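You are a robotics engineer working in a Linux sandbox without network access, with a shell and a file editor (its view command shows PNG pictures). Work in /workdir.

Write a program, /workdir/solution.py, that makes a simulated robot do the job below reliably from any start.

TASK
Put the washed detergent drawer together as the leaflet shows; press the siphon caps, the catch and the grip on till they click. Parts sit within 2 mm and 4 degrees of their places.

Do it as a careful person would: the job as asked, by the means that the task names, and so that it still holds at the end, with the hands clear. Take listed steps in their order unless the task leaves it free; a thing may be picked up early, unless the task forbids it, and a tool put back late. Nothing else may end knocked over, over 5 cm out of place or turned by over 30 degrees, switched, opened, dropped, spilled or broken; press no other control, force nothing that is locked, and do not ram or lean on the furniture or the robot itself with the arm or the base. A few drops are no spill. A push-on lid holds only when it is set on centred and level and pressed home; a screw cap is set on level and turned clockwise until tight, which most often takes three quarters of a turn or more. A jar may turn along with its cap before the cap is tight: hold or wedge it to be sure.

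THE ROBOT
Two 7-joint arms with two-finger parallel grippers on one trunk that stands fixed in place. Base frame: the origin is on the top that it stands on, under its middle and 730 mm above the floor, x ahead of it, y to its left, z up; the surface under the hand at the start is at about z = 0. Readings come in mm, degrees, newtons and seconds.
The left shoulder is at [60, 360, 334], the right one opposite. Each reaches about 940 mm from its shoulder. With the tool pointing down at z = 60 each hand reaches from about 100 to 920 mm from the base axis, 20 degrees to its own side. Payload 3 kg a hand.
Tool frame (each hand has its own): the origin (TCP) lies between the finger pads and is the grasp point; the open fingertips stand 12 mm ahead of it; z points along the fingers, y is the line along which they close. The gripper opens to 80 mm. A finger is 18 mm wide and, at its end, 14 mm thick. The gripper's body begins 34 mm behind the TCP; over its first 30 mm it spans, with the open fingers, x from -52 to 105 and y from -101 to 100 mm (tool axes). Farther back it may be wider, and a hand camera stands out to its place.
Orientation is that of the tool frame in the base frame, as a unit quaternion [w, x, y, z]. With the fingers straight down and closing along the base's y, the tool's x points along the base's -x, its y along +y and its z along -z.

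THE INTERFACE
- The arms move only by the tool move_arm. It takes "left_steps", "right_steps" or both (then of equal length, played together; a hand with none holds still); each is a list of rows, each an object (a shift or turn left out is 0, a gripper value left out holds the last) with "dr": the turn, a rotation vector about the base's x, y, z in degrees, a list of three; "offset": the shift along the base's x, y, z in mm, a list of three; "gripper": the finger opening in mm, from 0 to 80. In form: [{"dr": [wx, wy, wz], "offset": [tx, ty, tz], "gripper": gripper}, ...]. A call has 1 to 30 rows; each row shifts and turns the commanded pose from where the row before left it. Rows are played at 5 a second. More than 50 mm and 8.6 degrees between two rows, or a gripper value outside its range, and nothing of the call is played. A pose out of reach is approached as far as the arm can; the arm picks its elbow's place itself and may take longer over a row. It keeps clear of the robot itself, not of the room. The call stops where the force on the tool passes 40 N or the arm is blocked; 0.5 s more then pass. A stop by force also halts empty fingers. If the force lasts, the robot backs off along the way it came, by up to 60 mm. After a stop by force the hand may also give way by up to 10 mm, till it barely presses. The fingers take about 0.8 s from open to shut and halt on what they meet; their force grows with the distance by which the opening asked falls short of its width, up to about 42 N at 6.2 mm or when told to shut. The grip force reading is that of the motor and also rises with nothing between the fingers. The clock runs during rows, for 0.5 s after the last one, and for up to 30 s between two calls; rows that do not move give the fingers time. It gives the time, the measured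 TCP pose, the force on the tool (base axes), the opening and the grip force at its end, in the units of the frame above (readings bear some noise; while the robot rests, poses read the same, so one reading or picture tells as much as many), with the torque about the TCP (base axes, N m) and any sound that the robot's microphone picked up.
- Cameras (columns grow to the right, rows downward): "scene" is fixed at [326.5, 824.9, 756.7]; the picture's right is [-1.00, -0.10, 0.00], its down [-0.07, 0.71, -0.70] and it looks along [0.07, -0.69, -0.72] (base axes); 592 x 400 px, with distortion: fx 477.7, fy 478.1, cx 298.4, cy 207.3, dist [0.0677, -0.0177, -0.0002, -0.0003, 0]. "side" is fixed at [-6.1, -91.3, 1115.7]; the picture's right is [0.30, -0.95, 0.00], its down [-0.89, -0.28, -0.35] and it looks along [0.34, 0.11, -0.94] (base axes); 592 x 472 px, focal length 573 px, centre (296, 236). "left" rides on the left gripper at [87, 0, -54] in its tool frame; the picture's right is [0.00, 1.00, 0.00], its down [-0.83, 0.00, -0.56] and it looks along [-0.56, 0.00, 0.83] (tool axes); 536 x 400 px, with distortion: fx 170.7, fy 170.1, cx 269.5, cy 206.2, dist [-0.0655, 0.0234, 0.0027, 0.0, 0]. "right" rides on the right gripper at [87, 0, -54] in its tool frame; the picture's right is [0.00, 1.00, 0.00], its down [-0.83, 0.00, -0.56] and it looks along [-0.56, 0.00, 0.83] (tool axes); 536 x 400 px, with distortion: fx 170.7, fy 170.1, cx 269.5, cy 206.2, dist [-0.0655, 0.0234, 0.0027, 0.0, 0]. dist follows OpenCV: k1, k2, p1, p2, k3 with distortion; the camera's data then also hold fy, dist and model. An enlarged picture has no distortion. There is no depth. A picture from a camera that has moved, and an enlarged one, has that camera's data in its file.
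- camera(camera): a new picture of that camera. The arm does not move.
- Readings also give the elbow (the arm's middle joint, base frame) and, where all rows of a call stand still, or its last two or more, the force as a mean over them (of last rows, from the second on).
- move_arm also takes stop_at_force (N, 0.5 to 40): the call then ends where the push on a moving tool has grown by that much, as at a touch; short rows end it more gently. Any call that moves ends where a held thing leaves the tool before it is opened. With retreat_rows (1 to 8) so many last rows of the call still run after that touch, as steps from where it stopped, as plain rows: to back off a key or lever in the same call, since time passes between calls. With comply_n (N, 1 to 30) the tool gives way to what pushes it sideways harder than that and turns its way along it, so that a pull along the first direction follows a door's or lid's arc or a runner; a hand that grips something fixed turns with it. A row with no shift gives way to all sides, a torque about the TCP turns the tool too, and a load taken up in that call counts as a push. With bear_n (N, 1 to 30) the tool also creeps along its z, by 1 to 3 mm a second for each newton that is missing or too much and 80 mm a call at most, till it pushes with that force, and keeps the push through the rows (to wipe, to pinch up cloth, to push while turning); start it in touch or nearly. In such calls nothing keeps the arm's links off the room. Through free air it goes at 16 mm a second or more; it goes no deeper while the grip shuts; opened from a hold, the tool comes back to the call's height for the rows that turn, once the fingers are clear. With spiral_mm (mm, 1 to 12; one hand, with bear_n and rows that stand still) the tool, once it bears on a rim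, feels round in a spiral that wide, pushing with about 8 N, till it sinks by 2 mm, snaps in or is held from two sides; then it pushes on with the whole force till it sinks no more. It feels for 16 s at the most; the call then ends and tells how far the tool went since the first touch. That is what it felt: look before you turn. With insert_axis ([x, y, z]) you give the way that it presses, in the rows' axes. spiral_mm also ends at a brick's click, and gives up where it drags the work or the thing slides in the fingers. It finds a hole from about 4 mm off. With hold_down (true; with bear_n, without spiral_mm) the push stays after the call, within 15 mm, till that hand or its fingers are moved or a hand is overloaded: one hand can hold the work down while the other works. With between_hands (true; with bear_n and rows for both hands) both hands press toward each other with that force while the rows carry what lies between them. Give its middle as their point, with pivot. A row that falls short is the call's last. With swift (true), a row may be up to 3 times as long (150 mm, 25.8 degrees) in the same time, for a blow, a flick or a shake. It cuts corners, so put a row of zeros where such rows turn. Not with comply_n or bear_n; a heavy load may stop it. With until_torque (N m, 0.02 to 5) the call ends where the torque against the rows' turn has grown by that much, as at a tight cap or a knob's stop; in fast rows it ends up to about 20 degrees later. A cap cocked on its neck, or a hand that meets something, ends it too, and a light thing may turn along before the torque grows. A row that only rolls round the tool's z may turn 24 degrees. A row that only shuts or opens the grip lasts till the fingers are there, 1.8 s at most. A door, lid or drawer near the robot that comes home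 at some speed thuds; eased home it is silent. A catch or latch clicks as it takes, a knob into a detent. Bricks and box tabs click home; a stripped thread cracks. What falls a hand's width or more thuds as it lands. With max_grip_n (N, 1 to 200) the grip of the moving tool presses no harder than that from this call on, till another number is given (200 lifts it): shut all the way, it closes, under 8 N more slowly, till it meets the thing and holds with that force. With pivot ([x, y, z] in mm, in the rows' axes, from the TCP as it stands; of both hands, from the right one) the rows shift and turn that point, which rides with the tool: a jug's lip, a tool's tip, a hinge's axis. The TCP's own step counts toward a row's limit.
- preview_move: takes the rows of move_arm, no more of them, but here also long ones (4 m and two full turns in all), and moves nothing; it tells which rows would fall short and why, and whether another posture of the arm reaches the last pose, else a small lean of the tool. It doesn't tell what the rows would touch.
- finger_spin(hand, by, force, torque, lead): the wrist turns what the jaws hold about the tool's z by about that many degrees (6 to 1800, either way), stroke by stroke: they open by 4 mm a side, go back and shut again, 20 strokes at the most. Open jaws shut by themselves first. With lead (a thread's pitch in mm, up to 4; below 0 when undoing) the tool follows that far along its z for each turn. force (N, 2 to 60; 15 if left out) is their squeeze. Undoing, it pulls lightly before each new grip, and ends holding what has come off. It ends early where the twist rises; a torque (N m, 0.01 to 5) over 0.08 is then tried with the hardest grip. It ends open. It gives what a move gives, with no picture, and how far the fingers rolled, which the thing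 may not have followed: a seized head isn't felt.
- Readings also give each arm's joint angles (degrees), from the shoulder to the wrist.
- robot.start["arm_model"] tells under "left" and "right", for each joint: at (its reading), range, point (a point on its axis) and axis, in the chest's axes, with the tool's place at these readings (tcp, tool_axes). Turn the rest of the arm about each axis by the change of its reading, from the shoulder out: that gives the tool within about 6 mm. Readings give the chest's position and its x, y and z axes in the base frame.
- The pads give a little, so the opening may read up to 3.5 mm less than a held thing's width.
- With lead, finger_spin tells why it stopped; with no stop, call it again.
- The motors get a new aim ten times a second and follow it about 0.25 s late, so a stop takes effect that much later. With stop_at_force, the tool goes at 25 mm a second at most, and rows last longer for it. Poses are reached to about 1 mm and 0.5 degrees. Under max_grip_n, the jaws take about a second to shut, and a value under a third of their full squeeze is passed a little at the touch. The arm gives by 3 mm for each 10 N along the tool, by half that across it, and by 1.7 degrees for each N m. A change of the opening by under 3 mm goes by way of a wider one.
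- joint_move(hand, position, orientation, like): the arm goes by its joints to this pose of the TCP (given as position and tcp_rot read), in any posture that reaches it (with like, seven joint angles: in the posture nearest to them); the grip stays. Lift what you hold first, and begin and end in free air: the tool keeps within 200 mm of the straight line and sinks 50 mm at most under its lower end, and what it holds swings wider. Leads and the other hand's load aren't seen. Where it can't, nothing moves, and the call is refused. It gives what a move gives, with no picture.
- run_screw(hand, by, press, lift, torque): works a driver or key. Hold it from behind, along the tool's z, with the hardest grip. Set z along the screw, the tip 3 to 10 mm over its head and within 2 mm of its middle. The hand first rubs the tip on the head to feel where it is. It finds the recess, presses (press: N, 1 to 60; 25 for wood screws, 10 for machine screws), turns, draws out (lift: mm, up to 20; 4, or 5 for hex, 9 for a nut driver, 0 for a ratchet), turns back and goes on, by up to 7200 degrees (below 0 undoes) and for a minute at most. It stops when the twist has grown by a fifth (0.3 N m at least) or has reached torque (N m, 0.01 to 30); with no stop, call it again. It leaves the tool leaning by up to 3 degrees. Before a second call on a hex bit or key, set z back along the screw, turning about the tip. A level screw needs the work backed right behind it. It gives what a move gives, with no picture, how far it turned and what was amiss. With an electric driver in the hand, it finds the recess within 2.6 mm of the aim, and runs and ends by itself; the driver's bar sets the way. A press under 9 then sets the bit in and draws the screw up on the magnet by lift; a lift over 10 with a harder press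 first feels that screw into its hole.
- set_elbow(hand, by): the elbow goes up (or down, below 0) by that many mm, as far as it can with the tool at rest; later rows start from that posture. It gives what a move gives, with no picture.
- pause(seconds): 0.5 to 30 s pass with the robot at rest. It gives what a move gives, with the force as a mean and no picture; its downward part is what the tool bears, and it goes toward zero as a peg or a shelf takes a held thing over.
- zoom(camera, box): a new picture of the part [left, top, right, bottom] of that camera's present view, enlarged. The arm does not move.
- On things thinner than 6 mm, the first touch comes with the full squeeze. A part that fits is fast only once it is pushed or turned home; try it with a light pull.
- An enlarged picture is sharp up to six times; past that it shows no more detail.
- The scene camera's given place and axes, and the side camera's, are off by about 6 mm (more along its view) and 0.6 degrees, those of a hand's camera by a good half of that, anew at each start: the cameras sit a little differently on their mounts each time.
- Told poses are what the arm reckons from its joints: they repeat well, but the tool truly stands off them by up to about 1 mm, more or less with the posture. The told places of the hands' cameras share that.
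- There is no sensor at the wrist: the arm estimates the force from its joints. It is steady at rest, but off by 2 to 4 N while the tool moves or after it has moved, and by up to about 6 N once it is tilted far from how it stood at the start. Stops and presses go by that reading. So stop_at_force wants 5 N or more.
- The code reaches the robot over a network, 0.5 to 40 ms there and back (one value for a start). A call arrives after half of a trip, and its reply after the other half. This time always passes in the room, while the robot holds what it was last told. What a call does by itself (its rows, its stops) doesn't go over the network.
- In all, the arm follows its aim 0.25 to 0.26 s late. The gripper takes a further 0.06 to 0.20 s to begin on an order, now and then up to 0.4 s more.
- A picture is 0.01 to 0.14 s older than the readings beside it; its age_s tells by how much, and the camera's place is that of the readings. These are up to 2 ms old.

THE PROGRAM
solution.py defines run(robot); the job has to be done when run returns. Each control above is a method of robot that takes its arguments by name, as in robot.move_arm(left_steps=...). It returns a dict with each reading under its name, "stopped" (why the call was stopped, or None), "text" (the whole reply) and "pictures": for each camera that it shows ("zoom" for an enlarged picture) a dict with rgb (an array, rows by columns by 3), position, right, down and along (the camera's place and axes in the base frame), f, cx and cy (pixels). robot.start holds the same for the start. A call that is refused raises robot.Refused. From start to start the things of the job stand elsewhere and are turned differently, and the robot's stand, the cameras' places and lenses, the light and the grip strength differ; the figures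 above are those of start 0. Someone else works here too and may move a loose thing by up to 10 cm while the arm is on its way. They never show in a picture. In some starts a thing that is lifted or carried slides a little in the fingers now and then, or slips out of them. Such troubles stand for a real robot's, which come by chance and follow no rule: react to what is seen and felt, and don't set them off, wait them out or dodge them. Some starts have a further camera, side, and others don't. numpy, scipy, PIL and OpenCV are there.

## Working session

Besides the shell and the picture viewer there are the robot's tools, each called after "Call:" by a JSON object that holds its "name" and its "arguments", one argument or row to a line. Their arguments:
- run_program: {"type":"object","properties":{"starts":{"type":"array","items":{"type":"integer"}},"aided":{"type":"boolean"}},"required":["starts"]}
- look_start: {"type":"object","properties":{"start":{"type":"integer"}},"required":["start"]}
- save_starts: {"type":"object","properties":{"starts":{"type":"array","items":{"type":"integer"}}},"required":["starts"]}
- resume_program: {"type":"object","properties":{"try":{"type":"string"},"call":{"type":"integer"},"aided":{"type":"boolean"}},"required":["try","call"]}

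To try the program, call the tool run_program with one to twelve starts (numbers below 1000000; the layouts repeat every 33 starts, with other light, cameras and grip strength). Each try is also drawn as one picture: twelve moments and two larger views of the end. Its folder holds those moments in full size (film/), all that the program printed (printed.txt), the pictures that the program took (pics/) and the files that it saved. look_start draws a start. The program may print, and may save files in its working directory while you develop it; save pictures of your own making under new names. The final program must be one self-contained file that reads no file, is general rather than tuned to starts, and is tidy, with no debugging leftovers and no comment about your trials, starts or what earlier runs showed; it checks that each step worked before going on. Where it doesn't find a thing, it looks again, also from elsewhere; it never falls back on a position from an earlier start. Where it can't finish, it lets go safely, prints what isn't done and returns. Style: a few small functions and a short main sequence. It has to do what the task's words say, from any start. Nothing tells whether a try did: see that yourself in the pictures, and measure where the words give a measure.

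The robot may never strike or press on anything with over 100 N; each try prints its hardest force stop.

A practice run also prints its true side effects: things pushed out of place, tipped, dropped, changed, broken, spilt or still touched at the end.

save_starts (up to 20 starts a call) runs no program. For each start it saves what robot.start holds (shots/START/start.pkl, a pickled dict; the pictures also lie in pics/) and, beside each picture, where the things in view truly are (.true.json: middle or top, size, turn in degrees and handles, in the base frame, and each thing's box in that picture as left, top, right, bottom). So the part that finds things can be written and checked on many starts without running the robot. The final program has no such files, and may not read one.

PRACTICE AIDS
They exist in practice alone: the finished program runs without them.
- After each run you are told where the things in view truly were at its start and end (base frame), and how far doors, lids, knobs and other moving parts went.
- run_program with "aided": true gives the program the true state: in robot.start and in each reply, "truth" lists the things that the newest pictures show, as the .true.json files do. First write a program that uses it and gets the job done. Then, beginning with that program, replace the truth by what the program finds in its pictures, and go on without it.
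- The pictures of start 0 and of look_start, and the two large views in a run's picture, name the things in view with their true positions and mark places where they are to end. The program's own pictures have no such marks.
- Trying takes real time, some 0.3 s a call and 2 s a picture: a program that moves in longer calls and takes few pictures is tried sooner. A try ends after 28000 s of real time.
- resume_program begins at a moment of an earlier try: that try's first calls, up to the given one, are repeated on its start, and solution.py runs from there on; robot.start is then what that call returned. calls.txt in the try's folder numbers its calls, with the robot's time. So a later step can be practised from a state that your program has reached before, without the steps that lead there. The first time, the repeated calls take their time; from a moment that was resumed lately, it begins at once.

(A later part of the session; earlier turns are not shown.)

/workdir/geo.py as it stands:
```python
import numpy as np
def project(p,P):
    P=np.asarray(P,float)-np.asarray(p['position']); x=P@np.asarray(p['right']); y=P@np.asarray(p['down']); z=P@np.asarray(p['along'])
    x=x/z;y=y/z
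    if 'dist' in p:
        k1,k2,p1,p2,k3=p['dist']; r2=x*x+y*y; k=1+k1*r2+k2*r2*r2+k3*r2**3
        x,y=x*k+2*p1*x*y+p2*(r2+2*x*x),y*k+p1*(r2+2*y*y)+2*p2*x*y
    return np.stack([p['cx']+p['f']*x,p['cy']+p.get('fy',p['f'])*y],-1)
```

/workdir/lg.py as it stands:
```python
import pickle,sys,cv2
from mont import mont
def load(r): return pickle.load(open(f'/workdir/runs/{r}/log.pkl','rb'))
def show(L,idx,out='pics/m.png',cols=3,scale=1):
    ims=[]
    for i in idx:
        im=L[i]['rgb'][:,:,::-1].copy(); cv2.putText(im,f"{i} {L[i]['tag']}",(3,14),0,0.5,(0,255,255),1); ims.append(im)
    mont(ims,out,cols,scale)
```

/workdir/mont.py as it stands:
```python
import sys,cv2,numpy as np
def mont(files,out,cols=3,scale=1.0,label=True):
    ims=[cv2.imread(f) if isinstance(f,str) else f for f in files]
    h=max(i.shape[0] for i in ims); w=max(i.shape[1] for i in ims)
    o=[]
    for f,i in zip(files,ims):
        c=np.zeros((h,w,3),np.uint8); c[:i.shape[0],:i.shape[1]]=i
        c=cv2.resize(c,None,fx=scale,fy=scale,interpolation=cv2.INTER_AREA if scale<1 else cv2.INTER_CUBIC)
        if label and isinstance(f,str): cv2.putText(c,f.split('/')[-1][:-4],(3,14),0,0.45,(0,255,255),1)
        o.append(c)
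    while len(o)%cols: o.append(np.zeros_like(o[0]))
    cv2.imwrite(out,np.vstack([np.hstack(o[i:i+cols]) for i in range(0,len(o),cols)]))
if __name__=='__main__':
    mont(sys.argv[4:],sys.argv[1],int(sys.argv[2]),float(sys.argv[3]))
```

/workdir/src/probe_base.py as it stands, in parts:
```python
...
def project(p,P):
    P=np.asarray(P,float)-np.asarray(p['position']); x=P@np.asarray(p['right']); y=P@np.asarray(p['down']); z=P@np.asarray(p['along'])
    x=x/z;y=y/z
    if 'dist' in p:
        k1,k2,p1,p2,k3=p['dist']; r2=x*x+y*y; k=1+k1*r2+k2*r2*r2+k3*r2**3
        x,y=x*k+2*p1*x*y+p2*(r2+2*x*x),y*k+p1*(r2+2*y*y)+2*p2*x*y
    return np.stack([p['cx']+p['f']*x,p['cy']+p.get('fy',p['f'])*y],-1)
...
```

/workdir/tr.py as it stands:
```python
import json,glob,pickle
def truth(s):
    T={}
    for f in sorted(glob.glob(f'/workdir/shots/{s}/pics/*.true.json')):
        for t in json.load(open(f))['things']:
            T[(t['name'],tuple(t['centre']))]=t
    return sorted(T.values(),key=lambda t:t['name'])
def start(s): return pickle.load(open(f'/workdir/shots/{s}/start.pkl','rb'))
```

```bash
cd /workdir
cat > meas.py <<'E'
"""offline: fit shape parameters of convex-solid models to edges in many views"""
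import numpy as np, cv2
from scipy.spatial import ConvexHull
from scipy.spatial.transform import Rotation as Rot
from scipy.optimize import least_squares
from geo import project
from mont import mont
def box(x0,x1,y0,y1,z0,z1): return np.array([[x,y,z] for x in(x0,x1) for y in(y0,y1) for z in(z0,z1)],float)
def cyl(x,y,r,z0,z1,r1=None,n=24):
    a=np.arange(n)*2*np.pi/n; r1=r if r1 is None else r1
    return np.array([[x+q*np.cos(t),y+q*np.sin(t),z] for z,q in((z0,r),(z1,r1)) for t in a])
def topo(V):
    h=ConvexHull(V); E=[]
    for i,s in enumerate(h.simplices):
        for k,j in enumerate(h.neighbors[i]):
            if j>i and h.equations[i,:3]@h.equations[j,:3]<0.9999: E.append((*np.delete(s,k),h.equations[i,:3],h.equations[j,:3]))
    return np.unique(h.equations.round(6),axis=0),E
def hidden(P,eye,planes):
    out=np.zeros(len(P),bool); D=eye-P
    for pl in planes:
        a=P@pl[:,:3].T+pl[:,3]+0.02; b=D@pl[:,:3].T; b=np.where(abs(b)<1e-9,1e-9,b); t=-a/b
        t0=np.where(b<0,t,0).max(1).clip(0); t1=np.where(b>0,t,1).min(1); out|=t0<t1
    return out
def samples(S,eye,step):
    T=[topo(V) for V in S]; off=np.cumsum([0]+[len(V) for V in S]); A=np.vstack(S); r=[]
    for k,(pl,E) in enumerate(T):
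        for a,b,n1,n2 in E:
            v=eye-S[k][a]; f1,f2=n1@v>0,n2@v>0
            if not(f1 or f2) or (n1@n2>0.9 and f1==f2): continue
            n=max(1,int(np.linalg.norm(S[k][a]-S[k][b])/step))
            r+=[(a+off[k],b+off[k],(i+.5)/n) for i in range(n)]
    r=np.array(r); a,b,t=r[:,0].astype(int),r[:,1].astype(int),r[:,2:]
    ok=~hidden(A[a]*(1-t)+A[b]*t,eye,[p for p,_ in T])
    return a[ok],b[ok],t[ok]
def cam(p,m,d):
    R=np.stack([p['right'],p['down'],p['along']],1); u,_,vt=np.linalg.svd(R); R=u@vt; R2=R@Rot.from_rotvec(m[3:],degrees=True).as_matrix()
    return dict(p,position=p['position']+R@m[:3]+d,right=R2[:,0],down=R2[:,1],along=R2[:,2],cx=p['cx']+HALF,cy=p['cy']+HALF)
HALF=-0.5
def search(im,q,n,k):
    s=np.arange(-k-1,k+1.01,0.5); tg=n[:,::-1]*[1,-1]; pr=0
    for w in(-2,-1,0,1,2):
        g=(q[:,None]+s[None,:,None]*n[:,None]+w*tg[:,None]).astype(np.float32); pr=pr+cv2.remap(im,g[...,0],g[...,1],cv2.INTER_LINEAR)/5
    g=np.linalg.norm(pr[:,2:]-pr[:,:-2],axis=2); s=s[1:-1]
    pk=(g[:,1:-1]>=g[:,:-2])&(g[:,1:-1]>g[:,2:]); sc=np.sqrt(g[:,1:-1])*pk*np.exp(-.5*(s[1:-1]/(0.7*k))**2); j=sc.argmax(1)+1; i=np.arange(len(q))
    a,b,c=g[i,j-1],g[i,j],g[i,j+1]
    return s[j]+0.25*((a-c)/(a-2*b+c-1e-9)).clip(-1,1),b*(sc.max(1)>0)
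class Fit:
    def __init__(s,views,shape,par,pose,mount=None,step=2.5):
        s.v=views; s.shape=shape; s.par=dict(par); s.pose=np.array(pose,float); s.m=np.zeros(6) if mount is None else np.array(mount,float); s.d=np.zeros((99,3)); s.step=step
        keys=[tuple(np.round(p['position']/8)) for p in views]; s.g=[]; U=[]
        for p in views:
            j=[i for i,u in enumerate(U) if np.linalg.norm(u-p['position'])<3]
            if not j: U.append(p['position']); j=[len(U)-1]
            s.g.append(j[0])
        s.d=np.zeros((len(U),3)); s.im=[cv2.GaussianBlur(np.sqrt(p['rgb'].astype(np.float32))*16,(0,0),0.7) for p in views]
    def R(s,pose): return Rot.from_euler('z',pose[3],degrees=True).as_matrix()
    def pts(s,i):
        c=cam(s.v[i],s.m,s.d[s.g[i]]); R=s.R(s.pose); S=s.shape(**s.par); a,b,t=samples(S,R.T@(c['position']-s.pose[:3]),s.step); A=np.vstack(S)@R.T+s.pose[:3]
        P=A[a]*(1-t)+A[b]*t; q=project(c,P); d=project(c,P+(A[b]-A[a])*1e-3)-q; d/=np.linalg.norm(d,axis=1,keepdims=True); H,W=s.im[i].shape[:2]
        ok=(q>4).all(1)&(q<[W-5,H-5]).all(1); return a[ok],b[ok],t[ok],q[ok],(d[:,::-1]*[1,-1])[ok]
    def run(s,ks,free=(),mount=False,sd=0.4):
        for k in ks:
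            M=[]
            for i in range(len(s.v)):
                a,b,t,q,n=s.pts(i)
                if not len(q): continue
                o,g=search(s.im[i],q,n,k); ok=g>3; M.append((i,a[ok],b[ok],t[ok],(q+o[:,None]*n)[ok],n[ok],np.minimum(g[ok]/12,1)))
            def un(x):
                return x[:4],(x[4:10] if mount else s.m),dict(s.par,**dict(zip(free,x[10:]))),x[10+len(free):].reshape(-1,3)
            x0=np.r_[s.pose,s.m,[s.par[f] for f in free],s.d.ravel()]
            def res(x):
                pose,m,par,d=un(x); A=np.vstack(s.shape(**par))@s.R(pose).T+pose[:3]
                return np.concatenate([((project(cam(s.v[i],m,d[s.g[i]]),A[a]*(1-t)+A[b]*t)-q)*n).sum(1) for i,a,b,t,q,n,w in M])
            w0=np.concatenate([m[-1] for m in M]); x=x0.copy(); r0=res(x); J=np.stack([(res(x+e*1e-3)-r0)/1e-3 for e in np.eye(len(x))],1)
            pw=np.r_[.01,.01,5,.01,[1/3]*3,[1/.35]*3,[.3]*len(free),[1/sd]*s.d.size]*4; pm=x0.copy(); pm[4:10]=0; pm[10+len(free):]=0; pm[2]=getattr(s,'z',0)
            for it in range(8):
                r=r0+J@(x-x0); w=w0/(1+(r/max(.5,k/4))**2); x=x-np.linalg.solve(J.T@(J*w[:,None])+np.diag(pw**2),J.T@(w*r)+pw**2*(x-pm))
            s.pose,s.m,s.par,s.d=un(x)
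        print('med',np.median(abs(r)).round(2),'pose',s.pose.round(2),'m',s.m.round(2),'d',abs(s.d).max(0).round(2),{f:round(float(s.par[f]),2) for f in free})
    def draw(s,idx,out='pics/m.png',cols=3,sc=1.2):
        ims=[]
        for i in idx:
            im=cv2.resize(s.v[i]['rgb'][:,:,::-1],None,fx=sc,fy=sc,interpolation=cv2.INTER_CUBIC)
            for q in s.pts(i)[3]: cv2.circle(im,tuple((((q+.5)*sc-.5)*16).round().astype(int)),12,(0,255,255) if 'catch' in s.v[i]['tag'] else (0,0,255),-1,cv2.LINE_AA,4)
            ims.append(im)
        if out: mont(ims,out,cols)
        return ims
E
cat > m_body.py <<'E'
from meas import *; from lg import load
import pickle
L=[p for p in load('004_start9') if p['tag']=='body']
def rim(L,W,H,t,f0,f1,fw,fh,b1,bw,bh,fl,**k):
    return [box(-L,L,-W,-W+t,0,H),box(-L,L,W-t,W,0,H),box(-L,-L+t,-W+t,W-t,0,H),box(L-t,L,-W+t,W-t,0,H),box(f0,f1,-fw,fw,0,fh),box(L,b1,-bw,bw,0,bh),box(-L+t,L-t,-W+t,W-t,0,fl)]
par=dict(L=120,W=70,H=55,t=3,f0=-124,f1=-121,fw=78,fh=55,b1=152,bw=20,bh=30,fl=3)
a=np.radians(-5)
F=Fit(L,rim,par,[292-14*np.cos(a),-27-14*np.sin(a),0,-5],step=4)
if __name__=='__main__':
    F.run([14,10,8,6],mount=True,free=['bh','bw']); F.run([5,4,3,2,2],free=[k for k in par if k!='L'],mount=True)
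    pickle.dump((F.pose,F.m,F.d,F.par),open('body1.pkl','wb'))
    ims=F.draw([1,13,31],None)
    for i,z in((1,45),(19,30),(31,3)):
        u,v=np.meshgrid(np.arange(-130,160,0.45),np.arange(85,-85,-.45)); P=np.stack([u,v,u*0+z],-1)@F.R(F.pose).T+F.pose[:3]
        q=project(cam(L[i],F.m,F.d[F.g[i]]),P).astype(np.float32); im=cv2.remap(L[i]['rgb'][:,:,::-1].copy(),q[...,0],q[...,1],cv2.INTER_CUBIC)
        for x in range(-120,160,20):
            for y in range(-80,81,20): cv2.circle(im,(round((x+130)/.45),round((85-y)/.45)),2 if x==0 or y==0 else 1,(0,0,255),-1)
        ims.append(im)
    mont(ims,'pics/m.png',3)
E
python3 m_body.py
```

```text
med 0.99 pose [277.59 -26.43  -0.    -4.31] m [ 1.04 -0.32 -1.07  0.13  0.36  0.21] d [0.82 1.2  1.03] {'bh': 27.66, 'bw': 19.53}
med 0.23 pose [ 2.7746e+02 -2.6700e+01 -3.0000e-02 -4.1800e+00] m [ 3.26  2.72 -5.72  0.3   0.01 -0.08] d [0.06 0.21 0.24] {'W': 69.97, 'H': 58.95, 't': 2.84, 'f0': -123.07, 'f1': -121.06, 'fw': 77.75, 'fh': 59.17, 'b1': 151.82, 'bw': 19.74, 'bh': 33.38, 'fl': 8.68}
```

View /workdir/pics/m.png

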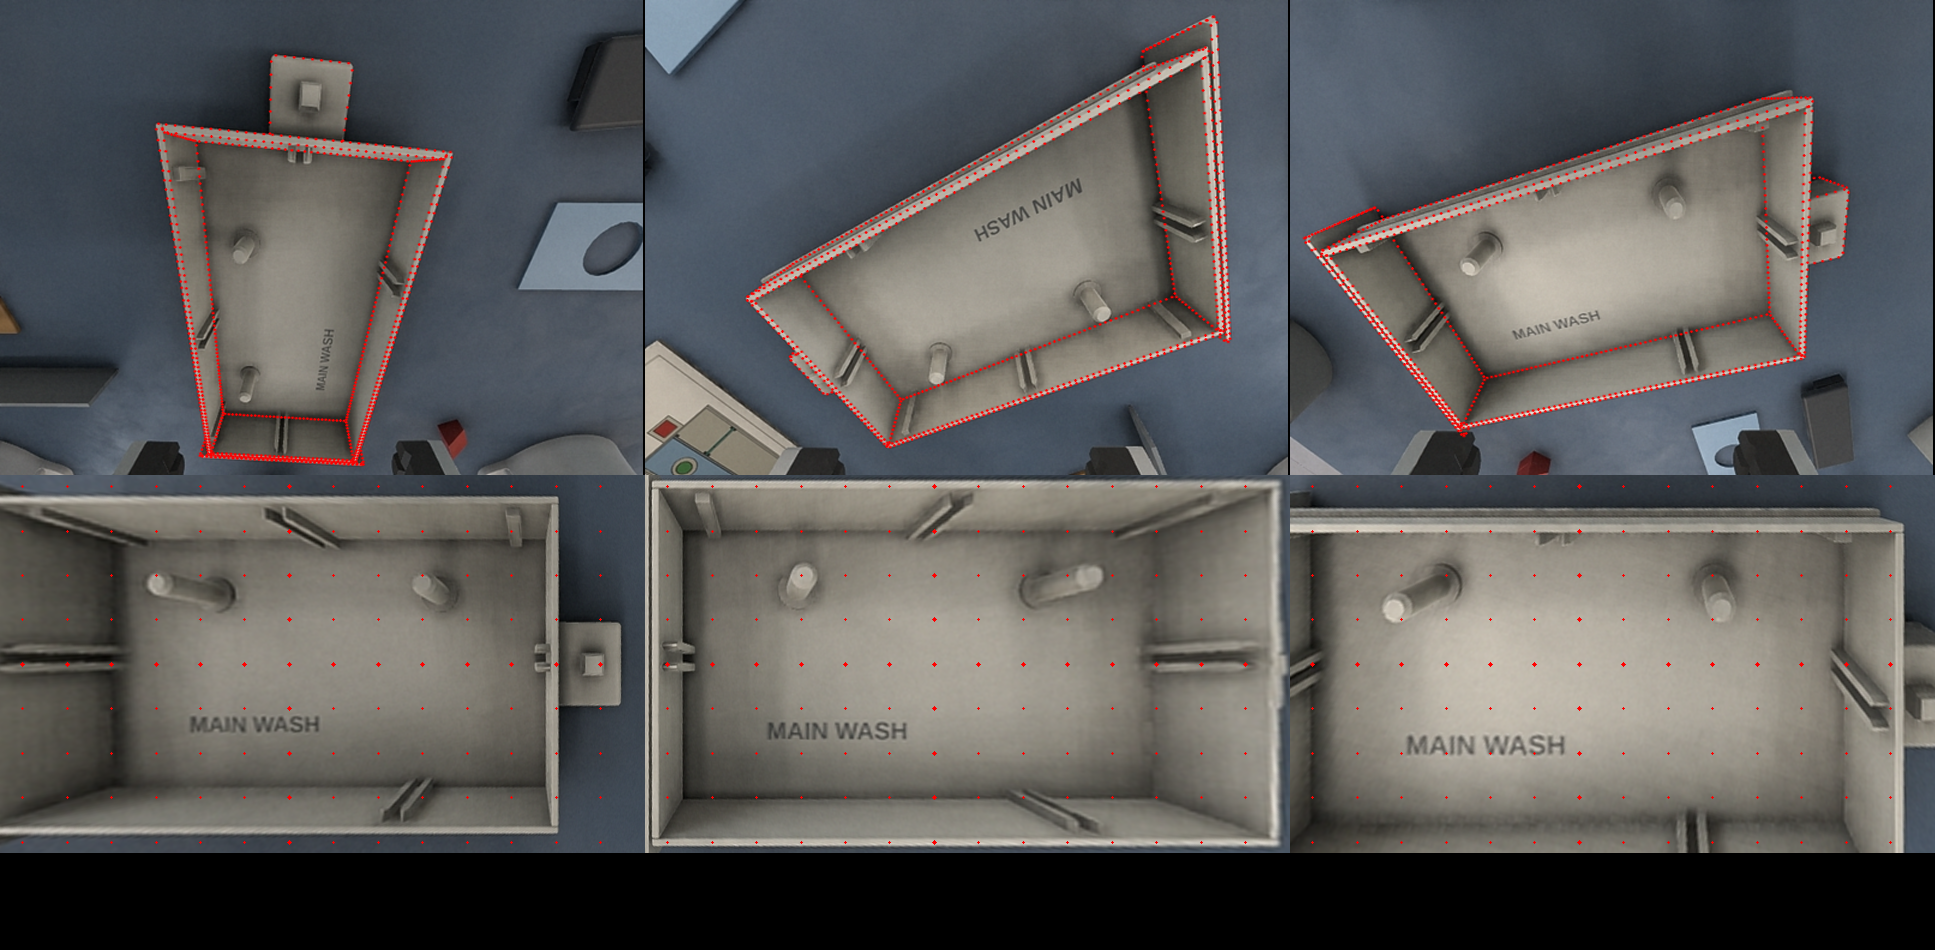

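```bash
cd /workdir; cat > m_body2.py <<'E'
from m_body import *
import meas,sys
np.set_printoptions(suppress=True)
def full(L,W,H,t,f0,f1,fw,fh,b1,bw,bh,fl,px1,px2,py,pr,ph,pt,cr,ch,sy,sx,gx,g,rw,rd,rh,kx,ky,ka,kb,kh,kc,lx,lw,ld,lh,ro,rz0,rz1,rl):
    S=rim(L,W,H,t,f0,f1,fw,fh,b1,bw,bh,fl)
    for x in(px1,px2): S+=[cyl(x,py,pr,ch,ph-2),cyl(x,py,pr,ph-2,ph,pt),cyl(x,py,cr,fl,ch)]
    def rib(c,a,b,swap):
        V=np.array([[c+u,v,z] for v in(a,b) for u,z in((-rw/2,fl),(rw/2,fl),(-rw/2,rh-4),(rw/2,rh-4),(-.3,rh),(.3,rh))]); return V[:,[1,0,2]] if swap else V
    for s in(-1,1):
        o=s*(g+rw/2); S+=[rib(sy+o,-L+t,-L+t+rd,1),rib(sy+o,L-t-rd,L-t,1),rib(sx+o,W-t-rd,W-t,0),rib(gx+o,-W+t,-W+t+rd,0),box(s*lx-lw,s*lx+lw,W-t-ld,W-t,fl,lh),box(-rl,rl,s*W,s*(W+ro),rz0,rz1)]
    S.append(np.vstack([box(kx-ka,kx+ka,ky-kb,ky+kb,bh,kh-1.5),box(kx-ka+kc,kx+ka-kc,ky-kb+kc,ky+kb-kc,kh,kh)[::2]]))
    return S
par.update(f0=-123.5,f1=-121,bh=28,px1=-56,px2=56,py=36,pr=5.5,ph=31,pt=4,cr=9,ch=5,sy=3,sx=0,gx=57,g=2.5,rw=3,rd=6,rh=48,kx=138,ky=0,ka=5,kb=5,kh=37,kc=1,lx=102,lw=3,ld=4,lh=50,ro=3,rz0=30,rz1=34,rl=110)
if __name__=='__main__':
    F=Fit(L,rim,par,[277.5,-26.7,0,-4.2],step=4); F.run([8,6,4,3],mount=True,free=['bh'])
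    F.shape=full; F.step=2
    F.run([6,5,4],mount=True,free='px1 px2 py ph sy sx gx kx ky kh lx lh bh'.split())
    F.run([3,3,2,2],mount=True,free=[k for k in par if k not in('L','H','rz0')])
    pickle.dump((F.pose,F.m,F.d,F.par),open('body2.pkl','wb'))
    F.draw([2,5,11,15,20,35],sc=1.25)
E
python3 m_body2.py
```

```text
med 0.74 pose [277.73 -26.83   0.    -4.35] m [-1.9   1.03  0.62  0.32  0.74  0.58] d [0.7  1.35 1.13] {'bh': 26.99}
med 0.89 pose [277.84 -26.8    0.    -4.4 ] m [-1.36  1.29  0.35  0.42  0.67  0.53] d [0.85 1.27 1.13] {'px1': -57.95, 'px2': 58.02, 'py': 36.67, 'ph': 28.95, 'sy': 2.77, 'sx': 0.92, 'gx': 55.5, 'kx': 135.71, 'ky': 0.85, 'kh': 41.0, 'lx': 100.97, 'lh': 51.46, 'bh': 26.93}
med 0.56 pose [278.   -26.78  -0.    -4.34] m [-1.    0.78 -0.35  0.27  0.61  0.46] d [0.93 1.24 1.18] {'W': 69.98, 't': 2.61, 'f0': -123.6, 'f1': -122.0, 'fw': 77.53, 'fh': 54.33, 'b1': 151.22, 'bw': 19.13, 'bh': 28.54, 'fl': 2.5, 'px1': -58.85, 'px2': 58.0, 'py': 37.06, 'pr': 5.71, 'ph': 28.91, 'pt': 3.8, 'cr': 9.14, 'ch': 4.23, 'sy': 2.93, 'sx': 1.08, 'gx': 55.3, 'g': 2.0, 'rw': 3.45, 'rd': 5.32, 'rh': 48.74, 'kx': 135.59, 'ky': 0.83, 'ka': 4.84, 'kb': 4.97, 'kh': 41.76, 'kc': 0.82, 'lx': 101.2, 'lw': 2.55, 'ld': 4.45, 'lh': 51.09, 'ro': 3.27, 'rz1': 33.03, 'rl': 109.52}
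```

View /workdir/pics/m.png

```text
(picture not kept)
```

```bash
cd /workdir; python3 - <<'E'
import re
s=open('m_body2.py').read()
s=s.replace("F=Fit(L,rim,par,[277.5,-26.7,0,-4.2],step=4); F.run([8,6,4,3],mount=True,free=['bh'])","par.update(bh=30,px1=-58,px2=58,ph=35,gx=58,kx=136,kh=40,lx=100,fl=4,ch=6); F=Fit(L,rim,par,[277.46,-26.7,0,-4.18],[3.26,.5,-2.45,.3,0,-.08],step=4); F.run([3,2],mount=True,free=['bh'])")
s=s.replace("F.run([6,5,4],mount=True","F.run([6,5,4],mount=False")
open('m_body2.py','w').write(s)
E
python3 m_body2.py
```

```text
med 0.36 pose [277.43 -26.73  -0.01  -4.2 ] m [ 3.22  0.63 -2.33  0.33  0.03 -0.07] d [0.12 0.19 0.26] {'bh': 29.07}
med 0.44 pose [277.48 -26.73   0.04  -4.19] m [ 3.22  0.63 -2.33  0.33  0.03 -0.07] d [0.16 0.22 0.34] {'px1': -59.95, 'px2': 59.99, 'py': 36.91, 'ph': 40.41, 'sy': 3.01, 'sx': 0.04, 'gx': 57.41, 'kx': 137.03, 'ky': -0.05, 'kh': 40.11, 'lx': 100.91, 'lh': 51.19, 'bh': 28.96}
med 0.23 pose [277.46 -26.72  -0.01  -4.19] m [ 3.23  0.58 -2.56  0.32  0.02 -0.07] d [0.13 0.23 0.27] {'W': 69.97, 't': 2.81, 'f0': -123.13, 'f1': -121.11, 'fw': 77.84, 'fh': 55.23, 'b1': 151.92, 'bw': 19.71, 'bh': 29.32, 'fl': 4.65, 'px1': -59.98, 'px2': 60.14, 'py': 37.04, 'pr': 5.55, 'ph': 40.36, 'pt': 3.55, 'cr': 9.65, 'ch': 7.39, 'sy': 3.02, 'sx': 0.11, 'gx': 58.36, 'g': 2.45, 'rw': 3.55, 'rd': 5.82, 'rh': 51.02, 'kx': 137.21, 'ky': -0.02, 'ka': 4.91, 'kb': 4.95, 'kh': 40.05, 'kc': 0.99, 'lx': 101.08, 'lw': 2.96, 'ld': 4.02, 'lh': 51.17, 'ro': 3.34, 'rz1': 32.12, 'rl': 111.32}
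```

View /workdir/pics/m.png

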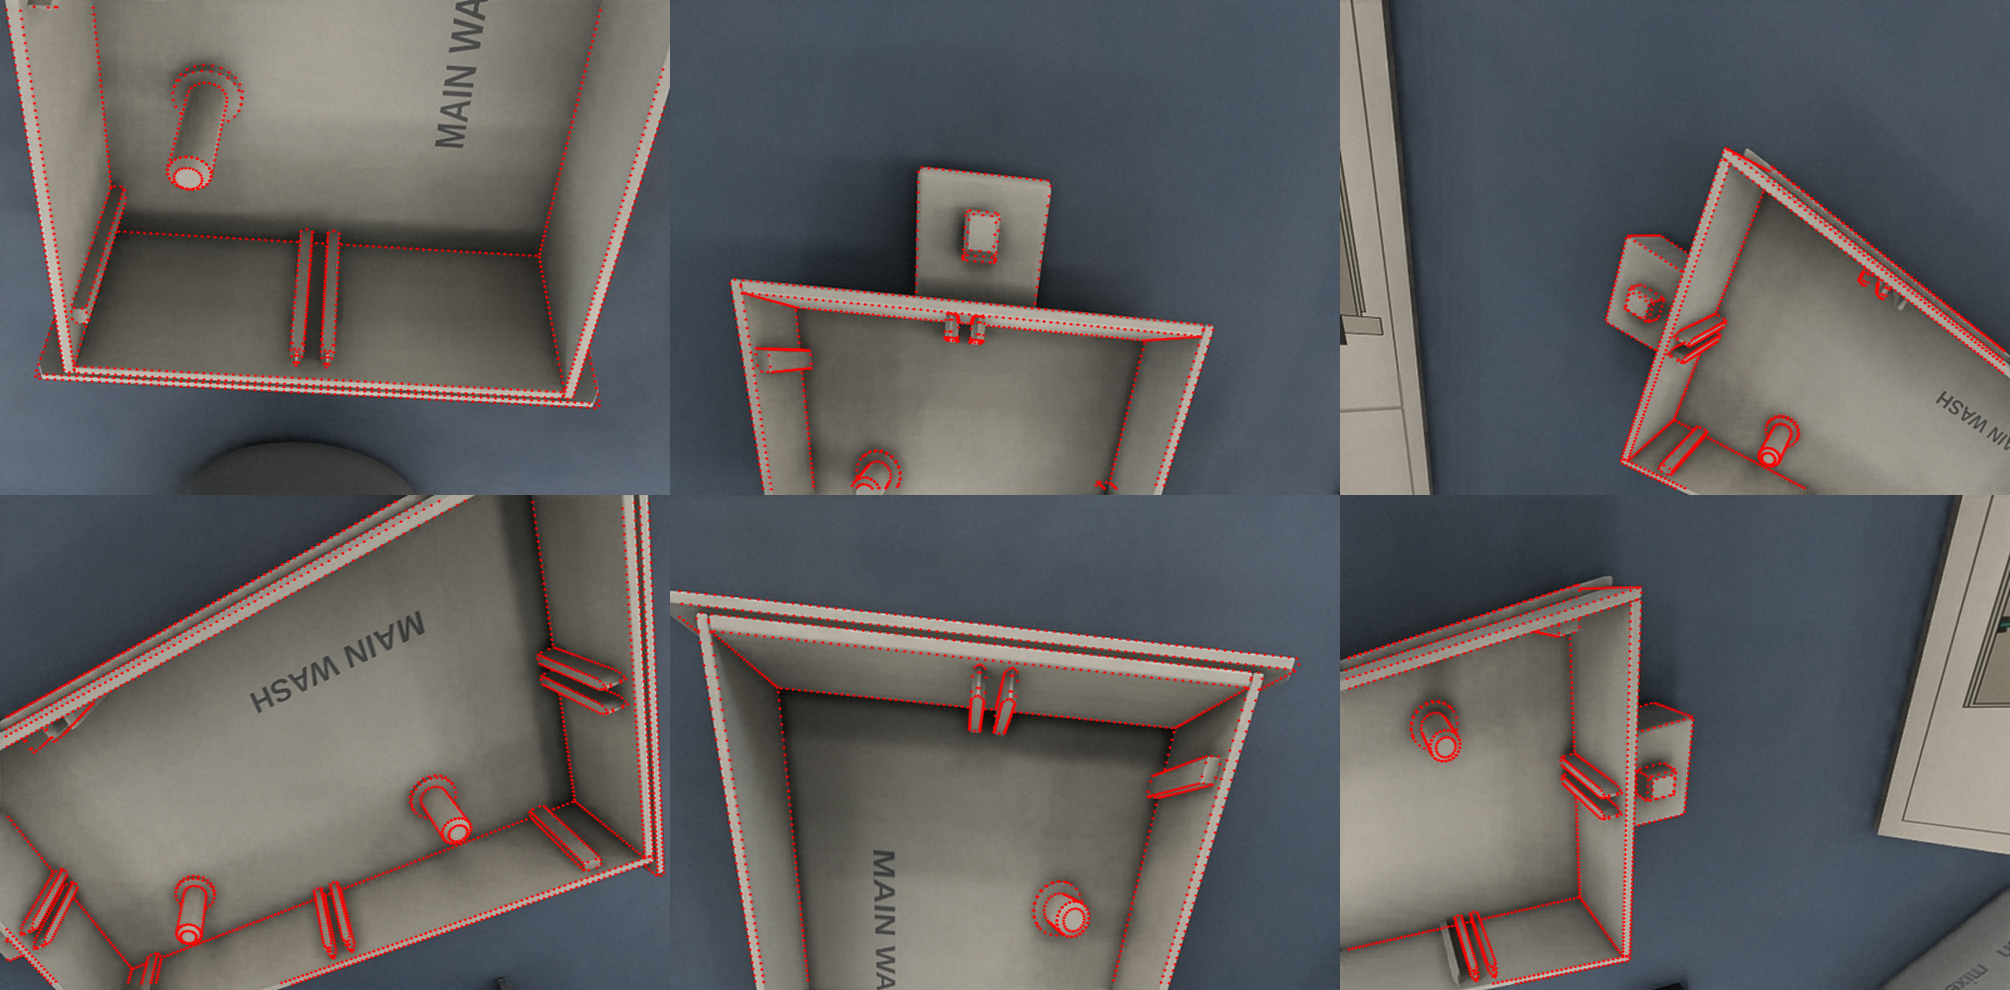

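```bash
cd /workdir; cat > m_body3.py <<'E'
from m_body2 import *
pose,m,d,par=pickle.load(open('body2.pkl','rb')); par.update(gx=50,rl=112,ro=4,rz1=34,rz0=28)
F=Fit(L,full,par,pose,m,step=2); F.d=d
F.run([5,4],free='gx ro rl rz1'.split()); F.run([2,2],mount=True,free=[k for k in par if k not in('L','H','rz0')])
E
python3 m_body3.py | tail -1
cat > m_left.py <<'E'
from meas import *; from lg import load
np.set_printoptions(suppress=True)
A=load('005_start27'); ims=[]
def rib(c,a,b,rw,rh): return np.array([[c+u,v,z] for v in(a,b) for u,z in((-rw/2,0),(rw/2,0),(-rw/2,rh-4),(rw/2,rh-4),(-.3,rh),(.3,rh))])
def long(L,t,H,sx,gx,g,rw,rh,rd): return [box(-L,L,-t,t,0,H)]+[rib(x+s*(g+rw/2),sg*t,sg*rd,rw,rh) for x,sg in((sx,1),(gx,-1)) for s in(-1,1)]
def short(L,t,H): return [box(-L,L,-t,t,0,H)]
def gate(L,t,H,a,b,T): return [box(-L,L,-t,t,0,H),box(a,b,-t,t,H,T)]
F=Fit([p for p in A if p['tag']=='short'],short,dict(L=30.5,t=2,H=47),[348,275,6,-90]); F.z=6
F.run([30,20,14,10,6,4],mount=True); F.run([3,2],mount=True,free=['L','t','H']); ims+=F.draw([0,2],None,sc=.9); m=F.m
F=Fit([p for p in A if p['tag']=='long'],long,dict(L=116.5,t=2,H=51,sx=0,gx=50,g=2.4,rw=3.6,rh=47,rd=7),[512,365,0,-44],m)
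F.run([10,8,6,4],mount=True); F.run([3,2,2],mount=True,free=[k for k in F.par if k!='H']); ims+=F.draw([0,3,10,17],None,sc=.9); m=F.m
F=Fit([p for p in A if p['tag']=='gate'],gate,dict(L=33.5,t=2,H=46,a=-15,b=15,T=62),[288,275,6,-90],m); F.z=6
F.run([14,10,6,4],free=['H','a','b']); F.run([3,2],free=list(F.par)); ims+=F.draw([0,2],None,sc=.9)
F=Fit([p for p in A if p['tag']=='short'],short,dict(L=30.5,t=2,H=47),[348,275,6,-90],m); F.z=6
F.run([8,5,3,2],free=list(F.par))
mont(ims,'pics/m.png',4)
E
python3 m_left.py
```

```text
med 0.24 pose [277.45 -26.72  -0.01  -4.19] m [ 3.24  0.59 -2.58  0.32  0.02 -0.07] d [0.12 0.23 0.27] {'W': 69.97, 't': 2.8, 'f0': -123.14, 'f1': -121.12, 'fw': 77.85, 'fh': 55.23, 'b1': 151.95, 'bw': 19.72, 'bh': 29.29, 'fl': 4.64, 'px1': -59.99, 'px2': 60.15, 'py': 37.04, 'pr': 5.55, 'ph': 40.35, 'pt': 3.55, 'cr': 9.65, 'ch': 7.37, 'sy': 3.02, 'sx': 0.11, 'gx': 50.03, 'g': 2.45, 'rw': 3.56, 'rd': 5.75, 'rh': 51.17, 'kx': 137.23, 'ky': -0.01, 'ka': 4.91, 'kb': 4.96, 'kh': 40.03, 'kc': 0.99, 'lx': 101.09, 'lw': 2.96, 'ld': 4.02, 'lh': 51.16, 'ro': 3.3, 'rz1': 31.68, 'rl': 113.5}
med 0.49 pose [346.62 274.68   5.98 -89.96] m [ 1.01 -1.87 -5.62  0.39  0.05 -0.09] d [0.15 0.14 0.17] {}
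med 0.33 pose [347.01 274.71   6.   -89.99] m [ 1.1  -2.75 -0.46  0.11  0.02 -0.08] d [0.08 0.03 0.03] {'L': 29.85, 't': 1.95, 'H': 45.34}
med 0.48 pose [510.83 364.85   0.   -43.78] m [ 1.26 -3.01 -1.94  0.04  0.1   0.01] d [0.27 0.22 0.89] {}
med 0.23 pose [510.59 364.99  -0.02 -43.77] m [ 1.44 -4.4  -7.53  0.05  0.09 -0.01] d [0.18 0.31 0.14] {'L': 119.35, 't': 2.0, 'sx': 0.6, 'gx': 51.41, 'g': 2.55, 'rw': 3.66, 'rh': 46.96, 'rd': 6.91}
med 0.96 pose [288.05 274.83   5.93 -90.67] m [ 1.44 -4.4  -7.53  0.05  0.09 -0.01] d [0.47 0.4  0.26] {'H': 45.61, 'a': -14.17, 'b': 15.31}
med 0.58 pose [288.38 275.04   6.   -90.74] m [ 1.44 -4.4  -7.53  0.05  0.09 -0.01] d [0.16 0.04 0.23] {'L': 33.89, 't': 1.88, 'H': 45.7, 'a': -14.73, 'b': 16.1, 'T': 62.09}
med 0.65 pose [347.1  274.24   5.99 -90.21] m [ 1.44 -4.4  -7.53  0.05  0.09 -0.01] d [0.22 0.05 0.12] {'L': 30.51, 't': 1.95, 'H': 46.87}
```

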